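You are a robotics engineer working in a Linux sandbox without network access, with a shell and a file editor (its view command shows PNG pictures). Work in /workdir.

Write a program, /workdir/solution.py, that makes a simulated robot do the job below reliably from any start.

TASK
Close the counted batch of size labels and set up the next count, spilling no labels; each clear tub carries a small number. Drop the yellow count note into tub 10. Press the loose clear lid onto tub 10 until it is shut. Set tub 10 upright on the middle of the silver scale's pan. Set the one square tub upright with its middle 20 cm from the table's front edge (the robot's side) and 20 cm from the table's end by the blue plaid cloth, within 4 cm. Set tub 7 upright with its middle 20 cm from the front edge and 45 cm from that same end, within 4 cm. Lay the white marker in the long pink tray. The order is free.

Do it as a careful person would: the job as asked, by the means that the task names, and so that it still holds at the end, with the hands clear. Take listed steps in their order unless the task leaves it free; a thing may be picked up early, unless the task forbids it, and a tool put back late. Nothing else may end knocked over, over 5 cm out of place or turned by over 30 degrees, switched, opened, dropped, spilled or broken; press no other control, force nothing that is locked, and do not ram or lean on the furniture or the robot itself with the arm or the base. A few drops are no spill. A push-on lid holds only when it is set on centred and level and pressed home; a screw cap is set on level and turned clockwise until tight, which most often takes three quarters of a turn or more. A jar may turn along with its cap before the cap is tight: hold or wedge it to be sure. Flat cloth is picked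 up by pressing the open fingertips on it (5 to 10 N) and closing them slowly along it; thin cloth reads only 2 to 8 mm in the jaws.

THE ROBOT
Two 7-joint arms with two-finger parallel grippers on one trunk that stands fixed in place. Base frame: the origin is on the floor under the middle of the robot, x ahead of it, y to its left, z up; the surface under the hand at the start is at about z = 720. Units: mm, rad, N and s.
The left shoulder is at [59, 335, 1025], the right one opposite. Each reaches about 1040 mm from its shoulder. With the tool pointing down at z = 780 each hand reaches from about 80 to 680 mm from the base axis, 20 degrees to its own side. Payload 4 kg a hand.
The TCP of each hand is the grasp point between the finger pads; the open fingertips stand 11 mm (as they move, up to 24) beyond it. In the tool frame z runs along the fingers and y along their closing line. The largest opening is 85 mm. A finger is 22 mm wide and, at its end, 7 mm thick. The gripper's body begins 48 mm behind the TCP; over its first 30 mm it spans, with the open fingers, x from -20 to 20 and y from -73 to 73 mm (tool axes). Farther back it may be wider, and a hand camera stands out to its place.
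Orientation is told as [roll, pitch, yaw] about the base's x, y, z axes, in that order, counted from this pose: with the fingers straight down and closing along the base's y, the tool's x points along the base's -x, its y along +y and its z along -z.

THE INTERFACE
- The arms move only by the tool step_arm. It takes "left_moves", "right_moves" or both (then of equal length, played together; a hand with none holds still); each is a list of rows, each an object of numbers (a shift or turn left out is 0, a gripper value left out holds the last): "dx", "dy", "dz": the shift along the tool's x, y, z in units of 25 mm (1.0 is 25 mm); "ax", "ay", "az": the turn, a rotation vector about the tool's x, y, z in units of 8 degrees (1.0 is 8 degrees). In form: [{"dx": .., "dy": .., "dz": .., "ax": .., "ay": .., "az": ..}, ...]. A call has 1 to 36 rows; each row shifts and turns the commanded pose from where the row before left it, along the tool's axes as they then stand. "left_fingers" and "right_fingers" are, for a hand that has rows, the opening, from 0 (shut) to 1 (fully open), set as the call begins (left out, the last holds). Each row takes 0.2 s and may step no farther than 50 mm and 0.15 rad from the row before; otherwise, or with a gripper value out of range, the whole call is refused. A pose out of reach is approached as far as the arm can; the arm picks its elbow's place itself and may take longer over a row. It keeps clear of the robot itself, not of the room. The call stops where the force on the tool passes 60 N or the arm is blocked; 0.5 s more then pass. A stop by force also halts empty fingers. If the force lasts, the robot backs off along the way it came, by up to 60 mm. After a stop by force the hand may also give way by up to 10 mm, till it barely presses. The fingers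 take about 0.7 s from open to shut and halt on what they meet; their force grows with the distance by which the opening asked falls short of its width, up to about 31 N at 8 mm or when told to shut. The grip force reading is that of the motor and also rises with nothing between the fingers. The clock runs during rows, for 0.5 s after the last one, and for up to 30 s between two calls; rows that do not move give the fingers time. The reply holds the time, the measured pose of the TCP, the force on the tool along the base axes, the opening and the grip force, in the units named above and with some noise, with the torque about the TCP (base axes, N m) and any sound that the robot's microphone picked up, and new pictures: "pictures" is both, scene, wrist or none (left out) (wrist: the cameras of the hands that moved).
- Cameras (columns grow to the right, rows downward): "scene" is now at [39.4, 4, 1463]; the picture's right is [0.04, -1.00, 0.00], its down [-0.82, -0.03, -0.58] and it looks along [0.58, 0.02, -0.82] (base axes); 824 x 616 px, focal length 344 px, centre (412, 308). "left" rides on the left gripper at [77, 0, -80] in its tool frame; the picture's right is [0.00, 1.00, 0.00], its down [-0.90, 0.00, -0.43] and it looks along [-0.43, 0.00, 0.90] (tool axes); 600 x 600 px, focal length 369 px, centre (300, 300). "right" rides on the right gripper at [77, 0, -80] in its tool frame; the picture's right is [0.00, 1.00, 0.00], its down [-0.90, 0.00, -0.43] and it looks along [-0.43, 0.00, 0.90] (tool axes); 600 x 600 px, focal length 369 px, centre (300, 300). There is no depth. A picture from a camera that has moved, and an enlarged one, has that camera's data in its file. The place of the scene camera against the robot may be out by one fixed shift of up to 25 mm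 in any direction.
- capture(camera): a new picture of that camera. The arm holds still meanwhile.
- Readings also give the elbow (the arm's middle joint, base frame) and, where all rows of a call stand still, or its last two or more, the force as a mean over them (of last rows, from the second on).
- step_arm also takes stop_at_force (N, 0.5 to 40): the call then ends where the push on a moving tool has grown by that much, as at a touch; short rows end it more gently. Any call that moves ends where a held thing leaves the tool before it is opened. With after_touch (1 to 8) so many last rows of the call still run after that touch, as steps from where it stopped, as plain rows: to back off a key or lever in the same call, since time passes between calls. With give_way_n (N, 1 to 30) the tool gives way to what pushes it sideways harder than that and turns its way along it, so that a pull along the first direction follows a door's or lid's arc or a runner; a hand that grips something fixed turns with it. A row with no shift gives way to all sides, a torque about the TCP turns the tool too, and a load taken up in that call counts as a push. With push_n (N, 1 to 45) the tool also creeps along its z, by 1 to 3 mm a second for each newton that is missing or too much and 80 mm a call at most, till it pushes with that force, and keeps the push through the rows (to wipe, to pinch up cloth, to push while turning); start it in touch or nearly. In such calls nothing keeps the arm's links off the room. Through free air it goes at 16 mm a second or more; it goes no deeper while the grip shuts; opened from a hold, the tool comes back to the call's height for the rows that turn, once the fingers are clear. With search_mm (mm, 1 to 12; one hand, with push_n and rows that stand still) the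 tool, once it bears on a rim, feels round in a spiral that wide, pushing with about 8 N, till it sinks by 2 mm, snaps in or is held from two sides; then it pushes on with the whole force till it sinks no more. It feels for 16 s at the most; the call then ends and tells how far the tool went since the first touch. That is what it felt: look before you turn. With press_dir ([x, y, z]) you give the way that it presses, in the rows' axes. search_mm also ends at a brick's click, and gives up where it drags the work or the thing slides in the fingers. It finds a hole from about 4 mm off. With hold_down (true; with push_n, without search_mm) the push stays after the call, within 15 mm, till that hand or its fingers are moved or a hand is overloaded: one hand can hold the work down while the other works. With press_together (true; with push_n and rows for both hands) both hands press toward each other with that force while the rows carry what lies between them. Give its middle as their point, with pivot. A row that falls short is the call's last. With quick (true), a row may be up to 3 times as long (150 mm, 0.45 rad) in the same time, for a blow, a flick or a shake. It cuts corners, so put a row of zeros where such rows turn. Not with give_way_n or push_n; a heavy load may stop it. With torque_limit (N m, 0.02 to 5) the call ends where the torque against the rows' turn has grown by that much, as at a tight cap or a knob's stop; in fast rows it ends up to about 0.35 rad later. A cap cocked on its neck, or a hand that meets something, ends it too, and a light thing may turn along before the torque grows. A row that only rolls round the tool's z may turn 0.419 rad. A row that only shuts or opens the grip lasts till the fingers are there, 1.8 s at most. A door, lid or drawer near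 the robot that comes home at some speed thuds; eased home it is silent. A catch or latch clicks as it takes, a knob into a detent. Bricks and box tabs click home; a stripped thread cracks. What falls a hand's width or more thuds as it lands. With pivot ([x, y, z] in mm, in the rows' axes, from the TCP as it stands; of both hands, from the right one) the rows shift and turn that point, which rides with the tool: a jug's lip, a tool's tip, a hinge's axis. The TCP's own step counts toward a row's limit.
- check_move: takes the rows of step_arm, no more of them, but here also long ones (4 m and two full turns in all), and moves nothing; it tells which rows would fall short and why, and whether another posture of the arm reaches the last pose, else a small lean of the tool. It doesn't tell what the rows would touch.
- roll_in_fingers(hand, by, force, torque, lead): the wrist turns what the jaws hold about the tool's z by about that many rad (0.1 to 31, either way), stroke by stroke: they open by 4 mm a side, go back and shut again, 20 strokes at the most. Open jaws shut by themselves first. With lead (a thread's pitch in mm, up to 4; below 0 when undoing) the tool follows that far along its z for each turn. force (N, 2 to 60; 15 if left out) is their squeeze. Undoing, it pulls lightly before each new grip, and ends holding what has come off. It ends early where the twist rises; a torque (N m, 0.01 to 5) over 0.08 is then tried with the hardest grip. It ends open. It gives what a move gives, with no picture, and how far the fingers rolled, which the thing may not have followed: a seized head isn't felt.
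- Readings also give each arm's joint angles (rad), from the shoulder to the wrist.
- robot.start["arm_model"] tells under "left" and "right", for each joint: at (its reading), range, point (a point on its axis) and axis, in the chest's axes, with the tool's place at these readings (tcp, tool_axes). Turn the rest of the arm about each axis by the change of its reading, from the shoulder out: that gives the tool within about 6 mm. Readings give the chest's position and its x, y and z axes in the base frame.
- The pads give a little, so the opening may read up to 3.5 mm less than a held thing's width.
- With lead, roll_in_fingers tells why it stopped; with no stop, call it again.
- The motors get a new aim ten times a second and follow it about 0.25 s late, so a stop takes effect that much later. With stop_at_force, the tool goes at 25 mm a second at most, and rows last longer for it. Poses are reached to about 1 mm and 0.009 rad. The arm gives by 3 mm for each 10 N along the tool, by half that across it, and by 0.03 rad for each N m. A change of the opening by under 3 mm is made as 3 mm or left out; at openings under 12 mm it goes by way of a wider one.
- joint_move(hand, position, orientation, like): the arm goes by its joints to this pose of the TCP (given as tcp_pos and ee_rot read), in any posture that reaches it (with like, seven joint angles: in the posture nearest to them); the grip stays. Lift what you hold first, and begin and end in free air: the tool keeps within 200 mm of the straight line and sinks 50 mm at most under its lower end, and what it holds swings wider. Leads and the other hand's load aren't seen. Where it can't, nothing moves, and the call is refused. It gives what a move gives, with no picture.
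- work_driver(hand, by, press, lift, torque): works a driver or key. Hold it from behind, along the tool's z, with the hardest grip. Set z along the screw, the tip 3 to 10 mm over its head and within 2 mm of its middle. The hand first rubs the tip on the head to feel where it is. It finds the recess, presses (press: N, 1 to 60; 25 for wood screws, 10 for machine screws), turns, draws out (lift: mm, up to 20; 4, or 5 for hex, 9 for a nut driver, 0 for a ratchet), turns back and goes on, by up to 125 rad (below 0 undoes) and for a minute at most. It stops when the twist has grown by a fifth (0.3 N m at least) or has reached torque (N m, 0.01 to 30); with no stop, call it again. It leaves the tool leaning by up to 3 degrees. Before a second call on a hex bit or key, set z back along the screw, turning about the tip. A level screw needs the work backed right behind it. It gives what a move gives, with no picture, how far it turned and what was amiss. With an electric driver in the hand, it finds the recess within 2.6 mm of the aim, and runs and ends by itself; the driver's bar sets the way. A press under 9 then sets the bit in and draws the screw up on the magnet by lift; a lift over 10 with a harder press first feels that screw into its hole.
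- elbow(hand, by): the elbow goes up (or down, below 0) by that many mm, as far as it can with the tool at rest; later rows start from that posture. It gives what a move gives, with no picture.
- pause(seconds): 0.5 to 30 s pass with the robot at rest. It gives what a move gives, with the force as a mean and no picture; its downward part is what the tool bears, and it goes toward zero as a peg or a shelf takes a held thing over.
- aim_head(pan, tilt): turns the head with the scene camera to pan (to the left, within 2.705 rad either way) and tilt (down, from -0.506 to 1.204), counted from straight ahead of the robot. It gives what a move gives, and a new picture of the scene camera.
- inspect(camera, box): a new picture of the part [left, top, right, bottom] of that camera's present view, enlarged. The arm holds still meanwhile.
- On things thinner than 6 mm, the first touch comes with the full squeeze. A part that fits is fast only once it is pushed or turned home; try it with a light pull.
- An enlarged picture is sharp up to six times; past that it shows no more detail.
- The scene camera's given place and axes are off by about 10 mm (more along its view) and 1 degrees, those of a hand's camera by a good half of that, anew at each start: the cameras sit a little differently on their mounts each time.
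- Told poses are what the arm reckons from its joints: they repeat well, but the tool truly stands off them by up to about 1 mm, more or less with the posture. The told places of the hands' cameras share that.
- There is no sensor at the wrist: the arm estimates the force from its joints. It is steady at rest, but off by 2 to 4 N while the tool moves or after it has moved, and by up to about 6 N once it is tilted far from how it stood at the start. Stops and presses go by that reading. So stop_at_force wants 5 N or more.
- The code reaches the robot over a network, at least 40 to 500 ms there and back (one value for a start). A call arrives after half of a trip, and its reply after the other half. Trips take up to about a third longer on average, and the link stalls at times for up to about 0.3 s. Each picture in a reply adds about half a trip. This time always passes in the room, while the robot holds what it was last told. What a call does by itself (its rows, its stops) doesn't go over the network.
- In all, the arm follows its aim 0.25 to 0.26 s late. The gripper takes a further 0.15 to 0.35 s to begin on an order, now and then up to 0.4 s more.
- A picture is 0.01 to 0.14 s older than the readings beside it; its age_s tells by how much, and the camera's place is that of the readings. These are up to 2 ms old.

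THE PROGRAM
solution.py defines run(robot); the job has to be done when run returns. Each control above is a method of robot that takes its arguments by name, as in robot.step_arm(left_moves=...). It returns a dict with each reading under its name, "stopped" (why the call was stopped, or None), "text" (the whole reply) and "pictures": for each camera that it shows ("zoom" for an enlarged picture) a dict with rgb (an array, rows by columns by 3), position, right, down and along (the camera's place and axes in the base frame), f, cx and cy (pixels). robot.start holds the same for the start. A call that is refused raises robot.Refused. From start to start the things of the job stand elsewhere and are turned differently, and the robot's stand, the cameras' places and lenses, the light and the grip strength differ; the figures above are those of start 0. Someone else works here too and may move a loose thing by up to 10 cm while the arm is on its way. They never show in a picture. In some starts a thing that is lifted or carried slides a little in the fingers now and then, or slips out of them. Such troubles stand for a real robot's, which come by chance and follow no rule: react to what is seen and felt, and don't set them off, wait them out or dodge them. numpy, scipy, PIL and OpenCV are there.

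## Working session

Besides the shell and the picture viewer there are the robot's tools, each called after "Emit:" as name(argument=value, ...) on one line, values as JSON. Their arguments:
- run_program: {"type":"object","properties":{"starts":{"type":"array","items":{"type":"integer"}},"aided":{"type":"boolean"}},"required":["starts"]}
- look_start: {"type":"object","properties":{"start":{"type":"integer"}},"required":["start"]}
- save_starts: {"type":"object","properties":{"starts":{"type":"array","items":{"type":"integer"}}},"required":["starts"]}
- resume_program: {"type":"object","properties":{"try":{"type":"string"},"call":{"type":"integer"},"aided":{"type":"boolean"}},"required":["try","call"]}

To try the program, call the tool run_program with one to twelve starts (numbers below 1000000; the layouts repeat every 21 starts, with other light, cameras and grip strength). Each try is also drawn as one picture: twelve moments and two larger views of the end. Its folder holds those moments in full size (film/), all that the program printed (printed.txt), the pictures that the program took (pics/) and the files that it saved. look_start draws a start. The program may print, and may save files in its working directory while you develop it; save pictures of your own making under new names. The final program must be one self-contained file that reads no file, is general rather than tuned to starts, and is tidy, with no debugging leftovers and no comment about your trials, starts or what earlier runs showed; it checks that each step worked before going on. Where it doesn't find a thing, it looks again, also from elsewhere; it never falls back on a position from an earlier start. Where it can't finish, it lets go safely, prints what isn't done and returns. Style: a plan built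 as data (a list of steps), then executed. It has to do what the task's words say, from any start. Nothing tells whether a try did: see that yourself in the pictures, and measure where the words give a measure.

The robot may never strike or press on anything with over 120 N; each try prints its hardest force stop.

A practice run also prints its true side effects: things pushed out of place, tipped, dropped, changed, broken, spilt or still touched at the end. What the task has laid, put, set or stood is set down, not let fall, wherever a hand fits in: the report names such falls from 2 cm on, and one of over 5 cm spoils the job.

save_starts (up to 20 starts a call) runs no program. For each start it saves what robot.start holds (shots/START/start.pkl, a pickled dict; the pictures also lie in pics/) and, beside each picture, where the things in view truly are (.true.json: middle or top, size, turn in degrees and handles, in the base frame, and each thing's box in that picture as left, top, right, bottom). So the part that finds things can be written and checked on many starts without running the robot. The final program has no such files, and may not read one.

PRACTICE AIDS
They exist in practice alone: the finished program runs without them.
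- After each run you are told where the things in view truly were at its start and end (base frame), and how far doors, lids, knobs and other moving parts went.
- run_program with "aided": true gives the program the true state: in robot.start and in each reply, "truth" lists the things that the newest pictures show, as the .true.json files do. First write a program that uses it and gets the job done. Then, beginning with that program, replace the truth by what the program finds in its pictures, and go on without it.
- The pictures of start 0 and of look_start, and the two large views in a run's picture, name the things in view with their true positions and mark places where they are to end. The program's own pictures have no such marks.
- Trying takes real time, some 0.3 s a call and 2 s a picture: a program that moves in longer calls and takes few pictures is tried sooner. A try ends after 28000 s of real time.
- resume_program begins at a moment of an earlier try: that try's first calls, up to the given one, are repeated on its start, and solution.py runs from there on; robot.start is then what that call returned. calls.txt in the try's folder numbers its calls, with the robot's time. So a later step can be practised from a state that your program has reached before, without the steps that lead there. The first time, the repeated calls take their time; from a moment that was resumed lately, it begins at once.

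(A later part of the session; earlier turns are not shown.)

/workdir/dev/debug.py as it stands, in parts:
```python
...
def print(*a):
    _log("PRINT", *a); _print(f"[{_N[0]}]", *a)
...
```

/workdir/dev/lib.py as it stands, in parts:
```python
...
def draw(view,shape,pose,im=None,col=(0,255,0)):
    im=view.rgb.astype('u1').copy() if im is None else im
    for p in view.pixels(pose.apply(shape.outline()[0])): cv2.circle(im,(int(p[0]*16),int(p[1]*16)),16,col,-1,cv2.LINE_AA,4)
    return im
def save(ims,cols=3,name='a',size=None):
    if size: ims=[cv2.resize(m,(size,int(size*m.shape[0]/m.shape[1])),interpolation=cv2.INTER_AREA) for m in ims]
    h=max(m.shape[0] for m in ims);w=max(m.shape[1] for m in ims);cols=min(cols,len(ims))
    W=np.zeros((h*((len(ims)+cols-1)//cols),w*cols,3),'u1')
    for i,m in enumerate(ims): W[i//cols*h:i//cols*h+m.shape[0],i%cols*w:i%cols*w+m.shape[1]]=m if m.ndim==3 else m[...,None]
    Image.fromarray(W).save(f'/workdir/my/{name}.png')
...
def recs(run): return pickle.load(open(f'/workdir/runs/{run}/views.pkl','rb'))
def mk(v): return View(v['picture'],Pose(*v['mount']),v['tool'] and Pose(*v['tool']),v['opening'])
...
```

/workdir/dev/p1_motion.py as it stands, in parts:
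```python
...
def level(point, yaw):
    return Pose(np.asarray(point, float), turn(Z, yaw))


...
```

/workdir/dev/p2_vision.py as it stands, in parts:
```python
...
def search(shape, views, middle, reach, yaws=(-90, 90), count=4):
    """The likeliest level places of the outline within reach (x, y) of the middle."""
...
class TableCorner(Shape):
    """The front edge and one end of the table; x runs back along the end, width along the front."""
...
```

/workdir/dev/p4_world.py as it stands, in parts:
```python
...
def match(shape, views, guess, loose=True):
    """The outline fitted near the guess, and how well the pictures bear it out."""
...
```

```bash
cd /workdir && cat dev/p4*.py; cat dev/debug.py
```

```text
# ---------------------------------------------------------------- keeping track of the things

THINGS = (NOTE, LID, TUB_10, TUB_7, SQUARE_TUB, SCALE, TRAY, MARKER)
# Looks at the table for each hand: ahead, to its own side, the camera's distance, the hand's yaw.
SURVEY = ((430, 330, 400, 100), (520, 170, 270, 40), (480, 40, 380, 100),
          (620, -50, 270, 140), (740, 90, 360, 180), (720, 340, 380, 170))
CLOSE = 230.0
STRAYS = 250.0              # a thing once seen close is not sought farther than this from there


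def match(shape, views, guess, loose=True):
    """The outline fitted near the guess, and how well the pictures bear it out."""
    pose = fit(shape, views, guess)
    share, seen = support(shape, views, pose)
    if loose and shape.band and share < 0.8:
        free = fit(shape, views, pose, LOOSE, (5.0, 4.0, 3.0, 2.0, 1.6, 1.6))
        free_share, free_seen = support(shape, views, free)
        rise = abs(free.p[2] - guess.p[2])
        if free_share > max(share + 0.15, 0.85) and rise < 25:
            flat = level(at_height(free.p, guess.p[2]), free.yaw)
            pose, share, seen = flat if free.tilt < 5 and rise < 7 else free, free_share, free_seen
    pose = vetted(shape, views, pose)
    return pose, share if pose is not None and seen > 0.4 else 0.0


class World:
    """Both hands, and where the things were last seen."""

    def __init__(self, robot):
        self.link = Link(robot)
        self.hands = [Hand(self.link, "left"), Hand(self.link, "right")]
        self.where = {}
        self.seen_close = set()
        self.numbered = {}          # where each tub stood when its number was read
        self.carried = None         # the thing in the working hand, and the tool in its frame
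        self.note_dropped = False
        self.corner = None          # the table's corner by the cloth, and its pose
        self.table = None
        self.side = 1
        self.working = None
        self.last_view = None
        self.acts = 0
        self.troubles = (Trouble, robot.Refused)

    def use(self, hand):
        """Makes room for this hand."""
        if self.working not in (None, hand):
            self.working.travel(self.working.rest)
        self.working = hand
        return hand

    def park(self):
        self.use(None)

    def is_parked(self):
        return self.working is None

    def hand_for(self, point):
        """The hand at work if the point is not far over on the other side, else the nearer one."""
        if self.working is not None and point[1] * self.working.sign > -80:
            return self.working
        return self.hands[int(point[1] < 0)]

    def survey(self):
        """Views of the whole work place; the first ones also calibrate the hand cameras."""
        shots = []
        for hand, (ahead, aside, distance, yaw) in product(self.hands, SURVEY):
            point = np.array([ahead, aside * hand.sign, TABLE_Z])
            self.use(hand).travel(hand.vantage(point, distance, yaw * hand.sign))
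            shots.append((hand, *hand.capture()))
        if self.hands[0].mount is None:
            self.hands[0].mount, self.hands[1].mount = find_mounts(
                [View(shot[1]) for shot in shots], [self.hands.index(shot[0]) for shot in shots])
        return [View(picture, hand.mount, tool, opening) for hand, picture, tool, opening in shots]

    def take_stock(self):
        for hand in self.hands:
            hand.rise()
            hand.swing(hand.rest)
        views = self.survey()
        self.side = cloth_side(views)
        self.corner = TableCorner("the table", 280, -450 * self.side, 0, 0, wooden)
        guesses = search(self.corner, views, np.array([330, 480 * self.side, TABLE_Z]), 200, (-20, 20))
        self.table, share = match(self.corner, views, guesses[0]) if guesses else (None, 0.0)
        if share < 0.4:
            raise Trouble("the table's corner is not to be seen")
        for shape in THINGS:
            for lead in self.candidates(shape, views)[:1]:
                self.where[shape] = lead

    def has_stock(self):
        return bool(self.where)

    def candidates(self, shape, views):
        """The places on the table where the thing may be, the clearer and nearer ones first."""
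        guesses = search(shape, views, WORK_MIDDLE + shape.height * Z, WORK_REACH, count=8)
        matches = [match(shape, views, guess, loose=False) for guess in guesses
                   if min(self.from_edges(guess.p)) > -20]
        matches = [(pose, share) for pose, share in matches if share > 0.35]
        matches.sort(key=lambda found: norm(found[0].p[:2]) / 2000 - found[1])
        return [pose for pose, _ in matches[:5]]

    def leads(self, shape):
        if shape in self.where:
            yield self.where[shape]
        for lead in self.candidates(shape, self.survey()):
            if shape not in self.seen_close or norm(lead.p - self.where[shape].p) < STRAYS:
                yield lead

    def look_at(self, shape, pose, hand=None, aslant=False):
        """A close view, from above or aslant; the tray is to lie across the picture."""
        hand = self.use(hand or self.hand_for(pose.p))
        yaw = hand.pose.facing + 120 * aslant
        if shape is TRAY:
            yaw += wrap(pose.yaw + 90 - yaw, 180)
        distance = max(CLOSE, 0.8 * shape.length) + 40 * aslant
        hand.travel(hand.vantage(pose.p, distance, yaw, turn(X, -20 * aslant * hand.sign) @ -Z))
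        self.last_view = hand.look()
        return self.last_view

    def heights(self, shape):
        """The heights at which the outline may be: on the table, or where the thing may stand."""
        others = {LID: [LID_ON_TUB], SHUT_TUB: [SCALE.height + SHUT_TUB.height],
                  MARKER: [MARKER_IN_TRAY]}
        return [TABLE_Z + height for height in [shape.height] + others.get(shape, [])]

    def examine(self, shape, lead, hand, aslant):
        """The thing's pose from a close look near the lead, or None."""
        for _ in range(3):
            views = [self.look_at(shape, lead, hand, aslant)]
            pose, share = match(shape, views, lead, loose=False)
            if share < 0.88:
                guesses = [guess for z in self.heights(shape)
                           for guess in search(shape, views, at_height(lead.p, z), 125, count=2)]
                pose, share = max([(pose, share)] + [match(shape, views, guess) for guess in guesses],
                                  key=lambda found: found[1])
            if share < 0.5 or norm(pose.p - lead.p) < 30:
                return pose if share > shape.sure else None
            lead = pose
        return None

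    def locate(self, shape, hand=None):
        """Where the thing is now; if need be it is sought from other sides and all over the table."""
        unread = []
        for lead in self.leads(shape):
            pose = self.examine(shape, lead, hand, False) or self.examine(shape, lead, hand, True)
            number = pose and self.number_on(shape, pose)
            if number == shape.number:
                return self.note_place(shape, pose)
            if pose and not number:
                unread.append(pose)
        if not unread:
            raise Blocked(f"{shape.name} is not to be seen")
        print(f"No number can be read on what looks like {shape.name}.")
        return self.note_place(shape, unread[0])

    def note_place(self, shape, pose):
        self.where[shape] = pose
        self.numbered[shape] = pose.p
        self.seen_close.add(shape)
        return pose

    def number_on(self, shape, pose):
        """The number on a tub's stickers, unless it was read in this place; None if illegible."""
        if not shape.number or (shape in self.numbered and norm(self.numbered[shape] - pose.p) < 40):
            return shape.number
        hand, number = self.working, None
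        frames = [sticker(shape, end) for end in (pose, pose @ HALF_TURN)]
        for frame in sorted(frames, key=lambda frame: norm(frame.p - hand.shoulder)):
            ray = (heading(bearing(frame.R[:, 2])) - 1.1 * Z) / math.hypot(1, 1.1)
            try:
                vantage = hand.vantage(frame.p, 290, ray=ray)
            except Trouble:
                continue
            hand.travel(vantage)
            hand.look()
            number = read_number(hand.magnify(frame.p), frame) or number
            if number == shape.number:
                break
        return number

    def is_still_there(self, shape, hand):
        """A last look from where the hand is; what is still in its place is noted more exactly."""
        known = self.where[shape]
        pose, share = match(shape, [hand.look()], known)
        if share < shape.sure - 0.1 or max(np.divide(known.gap(pose), (4, 4))) > 1:
            return False
        self.where[shape] = pose
        return True

    def confirm(self, shape, hand):
        if not self.is_still_there(shape, hand):
            raise Trouble(f"{shape.name} is no longer where it was")
        return self.where[shape]

    def let_go(self):
        """After a trouble: puts back what is still held, notes where the thing was left, gets clear."""
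        hand, carried, self.carried = self.working, self.carried, None
        if hand is None:
            return
        hand.put_back()
        if carried is not None:
            shape, hold = carried
            left = hand.pose @ hold.inverse()
            self.where[shape] = level(at_height(left.p, TABLE_Z + shape.height), left.yaw)
        if hand.opening < 20:
            hand.grip(hand.opening + 12)
        hand.rise()

    def room(self, points, apart_from=()):
        """How far these points stay from the known things."""
        return min(float(shape.distance(pose, points).min())
                   for shape, pose in self.where.items() if shape not in (NOTE, *apart_from))

    def under(self, shape, pose):
        """The other things that this one touches in that pose."""
        underside = pose.apply(shape.underside())
        return [other for other, place in self.where.items()
                if other is not shape and other.distance(place, underside).min() < 2]

    def hand_room(self, route, opening, apart_from=()):
        points = hand_points(opening)
        return self.room(np.array([pose.apply(points) for pose in spaced(route, 25, 10)]), apart_from)

    def on_table(self, from_front, from_end):
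        return self.table.apply([from_front, -from_end * self.side, 0])

    def from_edges(self, point):
        """How far a point lies from the table's front edge, and from its end by the cloth."""
        return self.table.inverse().apply(point)[:2] * (1, -self.side)


# ==== development only: log of calls and findings
import pickle, traceback, time as _time
np.set_printoptions(precision=1, suppress=True, linewidth=200)
_TN = {'the note':'count note','the lid':'tub lid','tub 10':'number 10 tub','tub 10 with its lid':'tub lid','tub 7':'number 7 tub','the square tub':'square number 8 tub','the scale':'kitchen scale','the tray':'long pink tray','the marker':'marker pen'}
_L = []; _V = []; _T = {}; _N = [0]; _W = []; _OUT = []
def _log(*a):
    _L.append(f"[{_N[0]}] " + " ".join(str(x) for x in a))
_print = print
def print(*a):
    _log("PRINT", *a); _print(f"[{_N[0]}]", *a)
_call = Link.__call__
def _logged(self, control, **k):
    o = _call(self, control, **k); _N[0] += 1
    if o.get('truth') is not None:
        _T.clear(); _T.update({t['name']: t for t in o['truth']})
    side = k.get('hand') or k.get('camera') or ('left' if 'left_moves' in k else 'right')
    if control in ('step_arm', 'joint_move'):
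        extra = [l[:160] for l in o['text'].split('\n') if not l.startswith(('left_','right_','chest','head','time_s','pictures','left joints','right joints'))]
        opt = {a: (round(b, 2) if isinstance(b, float) else b) for a, b in k.items() if a in ('stop_at_force','push_n', side+'_fingers')}
        _log(f"t{o['time_s']:.0f}", control[:5], side[0], len(k.get(side+'_moves', ())), opt or '', np.array(o[side+'_tcp_pos']), np.degrees(o[side+'_ee_rot']).round(), 'w', o[side+'_grip_width'], 'F', o[side+'_force'], extra or '')
    return o
Link.__call__ = _logged
_vinit = View.__init__
def _view(self, picture, mount=None, tool=None, opening=OPEN):
    _vinit(self, picture, mount, tool, opening); self.n = _N[0]
    if mount is not None and not any(v['picture'] is picture for v in _V):
        _V.append(dict(n=_N[0], picture=picture, mount=(mount.p, mount.R), tool=tool and (tool.p, tool.R), opening=opening, truth=dict(_T), fits=[]))
    self.rec = next((v for v in _V if v['picture'] is picture), None)
View.__init__ = _view
def _err(shape, pose):
    t = _T.get(_TN.get(shape.name))
    if not t: return ''
    return f"ERR {pose.p[:2] - t['centre'][:2]} {wrap(pose.yaw - 90 - (t.get('yaw') or 0), 90):.1f} truez {t['centre'][2]} tilt {t.get('tilt')}"
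_support = support
def support(shape, views, pose):
    r = _support(shape, views, pose)
    if len(views) == 1 and views[0].rec:
        _log('   fit', shape.name, pose.p, f"yaw {pose.yaw:.1f} tilt {pose.tilt:.1f} s {r[0]:.2f} v {r[1]:.2f}", _err(shape, pose) if r[0] > .5 else '')
        views[0].rec['fits'].append((shape.name, pose.p, pose.R, r))
    return r
_ls = least_squares
def least_squares(f, x, **k):
    r = _ls(f, x, **k)
    if k['f_scale'] < 1: _log('inliers', int(np.sum(np.all(abs(f(r.x).reshape(2, -1)) < 1.2, axis=0))), len(f(r.x)) // 2)
    return r
_read = read_number
def read_number(view, frame):
    r = _read(view, frame); _log('   number', r); view.rec['fits'].append(('sticker', frame.p, frame.R, r)); return r
_stock = World.take_stock
def _stocked(self):
    _W.append(self); r = _stock(self)
    for h in self.hands: _log('mount', h.side, h.mount.p, np.degrees(rotvec(h.mount.R)))
    _log('table', self.table.p, round(self.table.yaw, 2), self.side)
    for s, p in self.where.items(): _log('survey', s.name, p.p, round(p.yaw, 1))
    return r
World.take_stock = _stocked
_perform = perform
def perform(world, step):
    _log('=====', step.words); return _perform(world, step)
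TRIES=3; ROUNDS=2
_run = run
def run(robot):
    try:
        _run(robot)
    except Exception:
        print(traceback.format_exc())
    finally:
        open('log.txt', 'w').write("\n".join(_L) + "\n")
        pickle.dump(_V, open('views.pkl', 'wb'))
        _print('calls', _N[0], 'cpu', round(_time.process_time()))
```

```bash
cd /workdir && cat dev/p5*.py
```

```text
# ---------------------------------------------------------------- taking and setting down

HOVER = 110.0
LID_WELL = 3.3              # the lid's sunken middle lies this far under its outline


@dataclass
class Grip:
    hold: Pose              # the tool in the thing's frame
    opening: float          # with which the jaws come up to the thing
    widths: tuple           # what they read once they have it
    cost: float
    feel: bool = False      # the fingertips first feel for the surface under them


def wall_grips(shape, pose):
    """An open tub is pinched by the middle of a wall, best the one toward the robot."""
    for side, flip, lean in product(range(4), (90, -90), (0, -12, 12, -25, 25)):
        out = heading(90 * side)
        half = (shape.length, shape.width)[side % 2] / 2 - 3
        axes = turn(np.cross(Z, out), 11) @ turn(out, lean) @ down(90 * side + flip)
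        cost = abs(lean) / 15 + half / 40 + 3 * (pose.R @ out)[0]
        yield Grip(tips_at(half * out + 18 * axes[:, 2], axes), 28, (3, 11), cost)


def rim_grips(shape, pose):
    """The lid, and the tub under it, are pinched by the lid's raised rim, best a long side."""
    for side, flip in product(range(4), (90, -90)):
        half = (shape.length, shape.width)[side % 2] / 2 - 5
        hold = tips_at(half * heading(90 * side) - LID_WELL * Z, down(90 * side + flip))
        yield Grip(hold, 26, (8, 15), half / 8, feel=True)


def barrel_grips(shape, pose):
    """The marker is taken across its barrel, with the fingertips just clear of the table."""
    for flip, roll, lean in product((0, 180), (0, -8, 8, -15, 15), (0, -12, 12, -22, 22, -32, 32)):
        axes = turn(X, roll) @ turn(Y, lean) @ down(flip)
        lowest = abs(axes[2, :2]) @ (11, 19)
        tips = 8 * X + axes[:, 2] * (shape.height - lowest) / -axes[2, 2]
        yield Grip(tips_at(tips, axes), 24, (9.5, 17), abs(roll) / 7 + (lean / 18) ** 2, feel=True)


GRIPS = {TUB_7: wall_grips, SQUARE_TUB: wall_grips, LID: rim_grips, SHUT_TUB: rim_grips,
         MARKER: barrel_grips}


@dataclass
class Carry:
    hand: Hand
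    grip: Grip
    way: list               # the thing's poses from over its place to over the goal
    goal: Pose


def ways_over(world, shape, goal):
    """Ways for the thing, each as low as what stands in between allows, with their costs.

    It is best drawn toward the table's front first, out from among its neighbours."""
    start, underside = world.where[shape], shape.underside()
    front = -world.table.R[:, 0]
    pull = min(150.0, (goal.p - start.p) @ front)
    lowest = max(start.p[2] + 18, goal.p[2] + 10)
    for cost, via in [(2, [])] + [(0, [start.shifted(pull * front)])] * int(pull > 30):
        for z in np.arange(lowest, lowest + 90, 6):
            way = [level(at_height(pose.p, z), pose.yaw) for pose in (start, *via, goal)]
            swept = np.array([pose.apply(underside) for pose in spaced(way, 12, 8)])
            if world.room(swept, [shape]) > 8:
                yield cost + (z - lowest) / 8 + abs(wrap(goal.yaw - start.yaw)) / 90, way
                break


def plan_carry(world, shape, goals):
    """The easiest hand, grip, way and goal, such that the arm reaches and the hand hits nothing."""
    start = world.where[shape]
    ways = [(cost + rank / 3, way, goal) for rank, goal in enumerate(goals)
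            for cost, way in ways_over(world, shape, goal)]
    options = []
    for hand, grip in product(world.hands, GRIPS[shape](shape, start)):
        approach = [(start @ grip.hold).backed(HOVER), start @ grip.hold]
        room = world.hand_room(approach, grip.opening, [shape, *world.under(shape, start)])
        if room > 1 and hand.reaches(approach):
            for cost, way, goal in ways:
                stretch = sum(norm((pose @ grip.hold).p - hand.shoulder) for pose in (start, goal))
                twist = abs(wrap(approach[1].facing - hand.rest.facing))
                cost += grip.cost + stretch / 400 + twist / 300 + max(0.0, 12 - room) / 3
                options.append((cost, Carry(hand, grip, way, goal)))
    options.sort(key=lambda option: option[0])
    for least_room, (_, plan) in product((8, 1), options):
        route = [pose @ plan.grip.hold for pose in (start, *plan.way, plan.goal)]
        route = [route[0].backed(HOVER), *route, route[-1].backed(60)]
        apart_from = [shape, *world.under(shape, plan.goal)]
        if (world.hand_room(route[2:], plan.grip.opening, apart_from) > least_room
                and plan.hand.reaches(route)):
            return plan
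    raise Blocked(f"no hand can bring {shape.name} to its place")


def fetch(world, shape, plan):
    """Takes the thing and carries it along the way; gives the tool's pose in the thing's frame."""
    hand, grip = world.use(plan.hand), plan.grip
    hand.travel((world.where[shape] @ grip.hold).backed(HOVER), grip.opening)
    pose = world.confirm(shape, hand)
    grasp = pose @ grip.hold
    hand.move(grasp.backed(35))
    if grip.feel:
        hand.feel(grasp)
        hand.move(hand.pose.shifted(0.7 * Z))
    else:
        hand.move(grasp, stride=10, stop_at_force=8)
    hold = pose.inverse() @ hand.pose
    if not grip.widths[0] < hand.grip(0) < grip.widths[1]:
        raise Trouble(f"the jaws read {hand.opening:.1f} mm on {shape.name}")
    hand.taken_at, world.carried = hand.pose, (shape, hold)
    hand.move(level(at_height(pose.p, plan.way[0].p[2]), pose.yaw) @ hold, stride=8)
    hand.move(*(pose @ hold for pose in plan.way[1:]), stride=20)
    if not grip.widths[0] < hand.opening < grip.widths[1]:
        hand.taken_at = None
        raise Trouble(f"{shape.name} is no longer in the jaws")
    return hold


def release(world, pose, opening):
    """Opens the fingers and draws them back; the thing is expected in this pose."""
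    hand, (shape, _) = world.working, world.carried
    hand.taken_at = world.carried = None
    world.note_place(shape, pose)
    hand.grip(opening)
    hand.move(hand.pose.backed(30), stride=10)


def transfer(world, shape, goals, onto=None):
    """Brings a thing, just seen, to the easiest of these poses that is free."""
    goals = [goal for goal in goals if set(world.under(shape, goal)) <= {onto}]
    if not goals:
        raise Blocked(f"the place for {shape.name} is taken")
    plan = plan_carry(world, shape, goals)
    landing = plan.goal @ fetch(world, shape, plan)
    plan.hand.move(landing.shifted(10 * Z), stride=10)
    plan.hand.lower(landing.shifted(1.5 * Z), early=10)
    release(world, plan.goal, 19 if shape is MARKER else plan.grip.opening)


def stands_at(pose, point, mm):
    return norm((pose.p - point)[:2]) < mm and abs(pose.p[2] - point[2]) < 6 and pose.tilt < 4


# ---------------------------------------------------------------- the note

NOTE_INSET = 6.0            # the note's middle lies this far inside the table's end to be pinched


def note_pinch(world, hand, table, point):
    """The way in to pinch the note where it overhangs the table's end; None if out of reach."""
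    out = world.side * table.R[:, 1]
    for skew in (0, 8, 16):
        axes = turn(Z, skew * world.side) @ turn(np.cross(Z, out), 62) @ down(table.yaw + 180)
        beyond = 3 + skew / 5 - (point - table.p) @ out
        pinch = tips_at(at_height(point + beyond * out, TABLE_Z + 2), axes)
        route = [pinch.backed(40).shifted(70 * Z), pinch.backed(40), pinch]
        if hand.reaches(route):
            return route
    return None


def slide_note(world, hand):
    """Slides the note under shut fingertips until it overhangs the table's end."""
    note, table = world.where[NOTE], world.table
    for from_front, yaw in product((100, 140, 180, 220, 60), (180, 135, 90, 225, 45)):
        goal = level(world.on_table(from_front, NOTE_INSET) + Z,
                     note.yaw + wrap(table.yaw - note.yaw, 90))
        end = tips_at(world.on_table(from_front, NOTE_INSET + 8), down(table.yaw + yaw * world.side))
        route = [(note @ goal.inverse() @ end).backed(HOVER), note @ goal.inverse() @ end, end]
        if (world.hand_room(route, 0) > 5 and hand.reaches(route)
                and note_pinch(world, hand, table, goal.p)):
            break
    else:
        raise Blocked("the note has no free way to the table's end")
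    hand.travel(route[0], 0)
    start = world.confirm(NOTE, hand) @ goal.inverse() @ end
    hand.move(start.backed(15))
    hand.feel(start)
    world.where[NOTE] = goal
    hand.follow([Pose(at_height(end.p, hand.pose.p[2]), end.R)], 15, push_n=4)
    hand.follow([hand.pose.backed(30)], 10)


def take_note(world, hand):
    for _ in range(3):
        note = world.locate(NOTE, hand)
        table = fit(world.corner, [world.last_view], world.table)
        inset = world.side * (table.p - note.p) @ table.R[:, 1]
        route = note_pinch(world, hand, table, note.p)
        if inset < NOTE_INSET + 4 and abs(wrap(note.yaw - table.yaw, 90)) < 15 and route:
            break
        slide_note(world, hand)
    else:
        raise Trouble("the note does not slide to the table's end")
    hand.travel(route[0].shifted(60 * Z), 30)
    hand.move(*route[:2])
    hand.move(route[2], stride=10, stop_at_force=8)
    width = hand.grip(0)
    if not 0.5 < width < 5:
        raise Trouble(f"the jaws read {width:.1f} mm on the note")
    inward = -world.side * table.R[:, 1]
    hand.taken_at = route[2].shifted(100 * inward + 15 * Z)
    world.carried = (NOTE, note.inverse() @ hand.pose)
    hand.move(route[2].shifted(15 * Z), stride=10)
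    hand.move(route[2].shifted(100 * inward + 60 * Z), stride=20)
    hand.move(Pose(at_height(note.p + 130 * inward, TABLE_Z + 130), down(table.yaw + 180)), stride=25)


def way_to_drop(hand, tub):
    """From where the hand is to over the tub, then down aslant till the note meets the labels.

    Let go like that, it falls flat onto them instead of cutting in between them."""
    ways = []
    for end, flip in product((tub, tub @ HALF_TURN), (90, -90)):
        drop = end @ tips_at((8, 0, -8.5), turn(Y, 39) @ down(flip))
        ways.append([hand.pose, end @ tips_at(76 * Z, down(flip)), drop.shifted(55 * Z), drop])
    ways.sort(key=lambda way: way[0].gap(way[1])[1])
    return max(ways, key=lambda way: min(hand.arm.margin(way), 0.25))


def drop_note(world):
    hand = world.hands[int(world.side < 0)]
    tub = world.locate(TUB_10, hand)
    take_note(world, hand)
    hand.move(way_to_drop(hand, tub)[1], stride=25)
    if not world.is_still_there(TUB_10, hand):
        world.locate(TUB_10, hand)
    tub = world.where[TUB_10]
    way = way_to_drop(hand, tub)
    hand.move(*way[1:3], stride=25)
    hand.move(way[3], stride=10, stop_at_force=8)
    if hand.opening < 0.5:
        hand.taken_at = None
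        raise Trouble("the note is no longer in the jaws")
    release(world, level(at_height(tub.p, TABLE_Z + NOTE.height), 0), 18)


def note_is_in_tub(world):
    """The note left the fingers over tub 10, and shows in there or else nowhere beside it."""
    tub, note = world.where.get(TUB_10), world.where.get(NOTE)
    if not world.note_dropped and tub and note and TUB_10.distance(tub, note.p) < 0:
        tub = world.locate(TUB_10)
        floor = tub.apply(grid(np.arange(-70, 70), np.arange(-45, 45), -35))
        if np.sum(world.last_view.sample(yellow, floor) > NOTE_YELLOW) < 60:
            for note in world.candidates(NOTE, world.survey()):
                if TUB_10.distance(tub, note.p) > 0 and world.examine(NOTE, note, None, False):
                    world.where[NOTE] = note
                    return False
        world.note_dropped = True
        del world.where[NOTE]
    return world.note_dropped


# ---------------------------------------------------------------- the lid

def lid_seats(tub):
    seat = level(at_height(tub.p, TABLE_Z + LID_ON_TUB), tub.yaw)
    return [seat, seat @ HALF_TURN]


def lid_is_seated(world):
    lid, seat = world.where[LID], lid_seats(world.where[TUB_10])[0]
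    return stands_at(lid, seat.p, 3.5) and abs(wrap(lid.yaw - seat.yaw, 180)) < 3


def set_lid_on(world):
    """Lays the lid on tub 10, after a look that shows both the held lid and the tub's rim."""
    plan = plan_carry(world, LID, lid_seats(world.where[TUB_10]))
    hand, hold = plan.hand, fetch(world, LID, plan)
    aside = 23 * hold.R[:, 0] + 22 * heading(bearing(hold.p)) + 45 * Z
    hand.move(plan.goal @ hold.shifted(aside), stride=15)
    views = [hand.look()]
    expected = hand.pose @ hold.inverse()
    lid = fit(LID, views, expected)
    tub, share = match(TUB_10, views, world.where[TUB_10], loose=False)
    if support(LID, views, lid)[0] < 0.6:
        raise Trouble("the lid has shifted in the fingers")
    if share < 0.6:
        raise Trouble("tub 10 is no longer where it was")
    world.where[TUB_10] = tub
    seat = min(lid_seats(tub), key=lambda pose: pose.gap(lid)[1])
    landing = seat @ lid.inverse() @ hand.pose
    hand.move(landing.shifted(25 * Z), landing.shifted(10 * Z), stride=10)
    hand.settle(landing.shifted(10 * Z))
    hand.lower(landing.shifted(1.5 * Z), early=4)
    release(world, seat, 24)


def press_lid(world):
    """Presses the middle of the lid till it is heard to snap."""
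    lid = world.where[LID]
    hand = world.use(world.hand_for(lid.p))
    presses = [tips_at(lid.p - LID_WELL * Z, down(hand.pose.facing + yaw)) for yaw in (0, 45, -45, 90, -90, 180)]
    press = max(presses, key=lambda pose: hand.reaches([pose]))
    hand.travel(press.backed(HOVER), 0)
    world.confirm(LID, hand)
    hand.move(press.backed(15))
    hand.feel(press)
    world.link.heard = ""
    for force in (15, 30, 38):
        if "snap" not in world.link.heard:
            hand.step([{}] * 5, push_n=force)
    hand.follow([hand.pose.backed(40)], 10)
    if "snap" not in world.link.heard:
        raise Trouble("the lid did not snap")
    world.where[SHUT_TUB] = level(at_height(lid.p, TABLE_Z + SHUT_TUB.height), lid.yaw)
    del world.where[LID], world.where[TUB_10]


def shut_tub(world):
    lid = world.locate(LID)
    if lid.p[2] < TABLE_Z + 30:
        world.locate(TUB_10)
    set_lid_on(world)
    world.locate(LID)
    if not lid_is_seated(world):
        raise Trouble("the lid lies off the tub's rim")
    press_lid(world)


def tub_is_shut(world):
    return SHUT_TUB in world.where


# ---------------------------------------------------------------- the other steps

def pan_middle(world):
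    return world.where[SCALE].apply([-18, 0, SHUT_TUB.height])


def weigh_tub(world):
    goals = [level(pan_middle(world), world.where[SCALE].yaw + yaw) for yaw in (0, 180, 90, 270)]
    transfer(world, SHUT_TUB, goals, SCALE)


def tub_is_on_scale(world):
    world.locate(SCALE)
    return stands_at(world.locate(SHUT_TUB), pan_middle(world), 10)


def set_tub(world, shape, from_front, from_end):
    point = world.on_table(from_front, from_end) + shape.height * Z
    transfer(world, shape, [level(point, world.where[shape].yaw + yaw) for yaw in (0, 30, -30)])


def tub_is_set(world, shape, from_front, from_end):
    return stands_at(world.locate(shape), world.on_table(from_front, from_end) + shape.height * Z, 18)


def lay_marker(world):
    tray = world.where[TRAY]
    places = [level((along, 0, MARKER_IN_TRAY - TRAY.height), yaw)
              for along in (0, 40, -40, 80, -80) for yaw in (0, 180)]
    goals = [tray @ place @ level((-MARKER.beyond[0] / 2, 0, 0), 0) for place in places]
    transfer(world, MARKER, goals, TRAY)


def marker_is_in_tray(world):
    tray = world.locate(TRAY)
    marker = tray.inverse() @ world.locate(MARKER)
    return bool(np.all(abs(marker.apply([[-52, 0, 0], [77, 0, 0]])[:, :2]) < (205, 13)))


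# ---------------------------------------------------------------- the plan

@dataclass
class Step:
    words: str
    act: object
    check: object           # looks, and tells whether the step's aim holds
    arguments: tuple = ()
    needs: object = None    # the act of a step that has to be done before


PLAN = [
    Step("drop the note into tub 10", drop_note, note_is_in_tub),
    Step("press the lid onto tub 10", shut_tub, tub_is_shut, needs=drop_note),
    Step("lay the marker in the tray", lay_marker, marker_is_in_tray),
    Step("set tub 10 on the scale", weigh_tub, tub_is_on_scale, needs=shut_tub),
    Step("set the square tub in its place", set_tub, tub_is_set, (SQUARE_TUB, 200, 200)),
    Step("set tub 7 in its place", set_tub, tub_is_set, (TUB_7, 200, 450)),
]
TRIES = 4                   # at one step, before the next is taken up
ROUNDS = 3                  # through the plan; the last one finds nothing left to do


def recover(world, words, trouble):
    print(f"{words}: {trouble}")
    try:
        world.let_go()
    except world.troubles as further:
        print(f"{words}: {further}")


def perform(world, step):
    """Looks whether the step's aim holds and acts till it does; tells whether it holds."""
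    for tries_left in range(TRIES, -1, -1):
        try:
            if step.check(world, *step.arguments):
                return True
            if tries_left:
                world.acts += 1
                step.act(world, *step.arguments)
        except world.troubles as trouble:
            recover(world, step.words, trouble)
            if isinstance(trouble, Blocked):
                break
    return False


def work_through(world):
    """Goes through the plan until a round needs no act; gives the steps that are not done."""
    for _ in range(ROUNDS):
        undone, acts_before = [], world.acts
        for step in PLAN:
            if step.needs in [other.act for other in undone] or not perform(world, step):
                undone.append(step)
        if world.acts == acts_before:
            break
    return undone


def run(robot):
    world = World(robot)
    stock = Step("look over the table", World.take_stock, World.has_stock)
    undone = work_through(world) if perform(world, stock) else PLAN
    perform(world, Step("take the hands away", World.park, World.is_parked))
    for step in undone:
        print(f"Not done: {step.words}.")
    if not undone:
        print("All steps are done.")
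```

```bash
cd /workdir && for s in 1 5 2 6 4 17; do echo "== $s"; grep -E "inliers|mount|\] table|survey" runs/033_start$s/log.txt; done; cat dev/lib.py; cat dev/lg.sh
```

```text
== 1
[35] inliers 772 3690
[35] mount left [ 5.   1.5 -1.2] [ 0.3 -0.1 -0.3]
[35] mount right [2.8 2.1 7.3] [0.6 0.9 0.1]
[35] table [332.4 577.9 720. ] -0.32 1
[35] survey the note [539.5 309.8 721. ] 19.6
[35] survey the lid [500.  -69.5 724. ] -0.0
[35] survey tub 10 [482.5  89.4 776.5] -75.6
[35] survey tub 7 [827.7 -33.6 761. ] -10.9
[35] survey the square tub [904.7 253.4 789.2] -0.7
[35] survey the scale [ 470.  -248.9  737.5] 179.8
[35] survey the tray [ 625.4 -184.6  727.5] -90.0
[35] survey the marker [726.6  48.5 727. ] 52.4
== 5
[35] inliers 1103 3514
[35] mount left [-2.2  0.6 -8.5] [-0.2 -0.1 -0.2]
[35] mount right [-3.3  1.9  5.5] [ 0.1 -0.3 -0. ]
[35] table [330.7 447.8 720. ] 0.11 1
[35] survey the note [539.6 208.7 721. ] 19.3
[35] survey the lid [ 501.4 -170.4  724. ] 0.0
[35] survey tub 10 [496.8 -28.5 776.5] -0.4
[35] survey tub 7 [493.8 -29.7 761. ] -0.5
[35] survey the square tub [905.  152.2 789.2] 89.9
[35] survey the scale [ 471.6 -350.6  737.5] 179.7
[35] survey the tray [ 626.6 -285.4  727.5] -90.0
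[35] survey the marker [728.  -51.6 727. ] 52.5
== 2
[35] inliers 458 2071
[35] mount left [-3.8  6.6 -6.7] [ 0.1  0.5 -0. ]
[35] mount right [  3.    2.9 -12.7] [0.2 0.2 0.1]
[35] table [329.8 498.5 720. ] -0.02 1
[35] survey the note [540.1 259.8 721. ] 18.8
[35] survey the lid [ 499.  -120.8  724. ] -0.1
[35] survey tub 10 [501.2  43.4 776.5] -78.4
[35] survey tub 7 [827.1 -84.5 761. ] -10.9
[35] survey the square tub [904.1 201.4 789.2] -0.4
[35] survey the scale [ 468.9 -300.4  737.5] -180.0
[35] survey the tray [ 614.9 -241.1  727.5] -89.7
[35] survey the marker [726.2  -2.3 727. ] 52.4
== 6
[35] inliers 538 2464
[35] mount left [ 6.   2.3 -3.5] [ 0.5 -0.3 -0.4]
[35] mount right [ 3.5 -0.6 12.3] [ 0.1 -0.4 -0.2]
[35] table [330.2 499.5 720. ] 0.08 1
[35] survey the note [541.1 261.4 721. ] 19.3
[35] survey the lid [ 500.1 -118.9  724. ] 0.1
[35] survey tub 10 [474.6  55.3 776.5] 23.5
[35] survey tub 7 [828.2 -82.6 761. ] -10.9
[35] survey the square tub [904.5 203.7 789.2] -0.4
[35] survey the scale [ 470.4 -298.7  737.5] -180.0
[35] survey the tray [ 625.7 -233.9  727.5] -90.0
[35] survey the marker [727.   -0.1 727. ] 52.5
== 4
[35] inliers 1103 3987
[35] mount left [-6.8 -7.1 -5.1] [0.4 0.4 0.4]
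[35] mount right [-0.2  1.7 -0.9] [-0.1 -0.3 -0.4]
[35] table [330.5 449.2 720. ] -0.09 1
[35] survey the note [540.9 209.2 721. ] 19.2
[35] survey the lid [ 500.1 -170.8  724. ] 0.1
[35] survey tub 10 [563.7   4.3 776.5] 1.5
[35] survey tub 7 [ 828.1 -134.5  761. ] -10.8
[35] survey the square tub [748.8 155.6 789.2] 0.3
[35] survey the scale [ 470.4 -351.2  737.5] 179.9
[35] survey the tray [ 625.5 -286.   727.5] -90.1
[35] survey the marker [726.9 -51.7 727. ] 52.6
== 17
[35] inliers 583 2780
[35] mount left [10.   5.4 12.9] [-0.2 -0.8  0.7]
[35] mount right [ 3.2  1.9 -4.6] [0.  0.1 0.3]
[35] table [282.6 549.5 720. ] -0.16 1
[35] survey the note [489.6 309.9 721. ] 19.2
[35] survey the lid [450.4 -69.9 724. ] -0.0
[35] survey tub 10 [440.6  94.9 776.5] 85.1
[35] survey tub 7 [778.4 -34.5 761. ] -11.2
[35] survey the square tub [699.2 256.7 789.2] -89.9
[35] survey the scale [ 420.5 -249.8  737.5] 179.9
[35] survey the tray [ 575.8 -185.   727.5] -90.1
[35] survey the marker [677.6  48.5 727. ] 52.4
import pickle,time,sys,glob,os
from PIL import Image
for _f in sorted(glob.glob('/workdir/dev/p[0-9]_*.py')): exec(compile(open(_f).read(),_f,'exec'))
np.set_printoptions(precision=2,suppress=True,linewidth=200)
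def draw(view,shape,pose,im=None,col=(0,255,0)):
    im=view.rgb.astype('u1').copy() if im is None else im
    for p in view.pixels(pose.apply(shape.outline()[0])): cv2.circle(im,(int(p[0]*16),int(p[1]*16)),16,col,-1,cv2.LINE_AA,4)
    return im
def save(ims,cols=3,name='a',size=None):
    if size: ims=[cv2.resize(m,(size,int(size*m.shape[0]/m.shape[1])),interpolation=cv2.INTER_AREA) for m in ims]
    h=max(m.shape[0] for m in ims);w=max(m.shape[1] for m in ims);cols=min(cols,len(ims))
    W=np.zeros((h*((len(ims)+cols-1)//cols),w*cols,3),'u1')
    for i,m in enumerate(ims): W[i//cols*h:i//cols*h+m.shape[0],i%cols*w:i%cols*w+m.shape[1]]=m if m.ndim==3 else m[...,None]
    Image.fromarray(W).save(f'/workdir/my/{name}.png')
TN={'the note':'count note','the lid':'tub lid','tub 10':'number 10 tub','tub 7':'number 7 tub','the square tub':'square number 8 tub','the scale':'kitchen scale','the tray':'long pink tray','the marker':'marker pen'}
def load(run):
    out={}
    for v in pickle.load(open(f'/workdir/runs/{run}/views.pkl','rb')):
        w=View(v['picture'],Pose(*v['mount']),v['tool'] and Pose(*v['tool']),v['opening']); w.rec=v; w.rgb=w.rgb; out.setdefault(v['n'],[]).append(w)
    return out
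def recs(run): return pickle.load(open(f'/workdir/runs/{run}/views.pkl','rb'))
def mk(v): return View(v['picture'],Pose(*v['mount']),v['tool'] and Pose(*v['tool']),v['opening'])
def ortho(view,pose,hx,hy,k=3):
    P=pose.apply(grid(np.arange(hx,-hx,-1/k),np.arange(hy,-hy,-1/k))); px=view.pixels(P).astype('f4')
    return cv2.remap(view.rgb,px,None,cv2.INTER_CUBIC).clip(0,255).astype('u1')
def oline(im,shape,hx,hy,k=3):
    im=im.copy()
    for p in shape.outline()[0]: cv2.circle(im,(int((hy-p[1])*k*16),int((hx-p[0])*k*16)),14,(0,255,0),-1,cv2.LINE_AA,4)
    return im
#!/usr/bin/env python3
# lg.sh run from to [f]: compact log, best fit of each thing a call; f = only fits/prints
import sys,re
run,a,b=sys.argv[1],int(sys.argv[2]),int(sys.argv[3]); only=len(sys.argv)>4
L=[l.rstrip('\n') for l in open(f'/workdir/runs/{run}/log.txt') if l.startswith('[') and a<=int(l[1:l.index(']')])<=b]
best={}
for l in L:
    m=re.match(r'\[(\d+)\] +fit ([^\[]+)\[.* s ([\d.]+) v',l)
    if m and float(m[3])>best.get((m[1],m[2]),(-1,))[0]: best[m[1],m[2]]=(float(m[3]),l)
keep={v[1] for v in best.values()}
for l in L:
    if ' fit ' in l:
        if l not in keep: continue
        keep.discard(l)
    elif only and not re.search('PRINT|=====|number|heard|left the tool',l): continue
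    l=re.sub(r' t\d+ ',' ',l).replace('step_ ','').replace(' tilt 0.0','')
    l=re.sub(r"\{'\w+_fingers': ([\d.]+)\}",r'f\1',l); l=re.sub(r"\{'stop_at_force': (\d+)\}",r's\1',l)
    l=re.sub(r'\["stopped in row (\d+) \([a-z ]+\): the force on the tool changed.*',r'TOUCH\1',l); l=re.sub(r"\['stopped in row (\d+) \([a-z ]+\): the held thing left.*",r'LEFT\1',l)
    l=re.sub(r'tilt (0|None|90) *$','',l); l=re.sub(r' +',' ',l).replace('[ ','[').replace(' ]',']').replace('.]',']').replace('-0. ','0 ').replace('. ',' ')
    if not re.search(r'TOUCH|push|LEFT| s\d',l): l=re.sub(r' F \[.*?\]','',l)
    print(l[:150])
```

```bash
cd /workdir && cat > dev/q1.py <<'E'
exec(open('/workdir/dev/lib.py').read())
R=recs('033_start1'); V=[mk(r) for r in R[:12]]
ims=[]
T=TableCorner("the table", 280, -450, 0, 0, wooden)
for i in (0,1,2,4,5):
    im=draw(V[i],T,level((332.4,577.9,720),-0.32),col=(255,0,0)); im=draw(V[i],T,level((330,550,720),0),im)
    ims.append(im)
ims.append(V[3].rgb.astype('u1'))
save(ims,3,'a')
for g in search(T,V,np.array([330,480,720.]),200,(-20,20)):
    p,s=match(T,V,g); print(g.p,g.yaw,p.p,p.yaw,s)
E
python3 dev/q1.py
```

```text
[334. 576. 720.] -0.6467589139938356 [332.38 577.94 720.  ] -0.32147270251110177 0.8687625955451103
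[330. 550. 720.] -0.13746310770511627 [332.13 549.17 720.  ] -0.2285737154133131 0.7702439582936305
[334. 634. 720.] -0.6467589139938356 [333.03 632.55 720.  ] -0.4283535440960502 0.9027777777777778
[330. 326. 720.] -0.13746310770511627 [331.48 328.31 720.  ] -0.30339679506356865 0.49009667491379394
```

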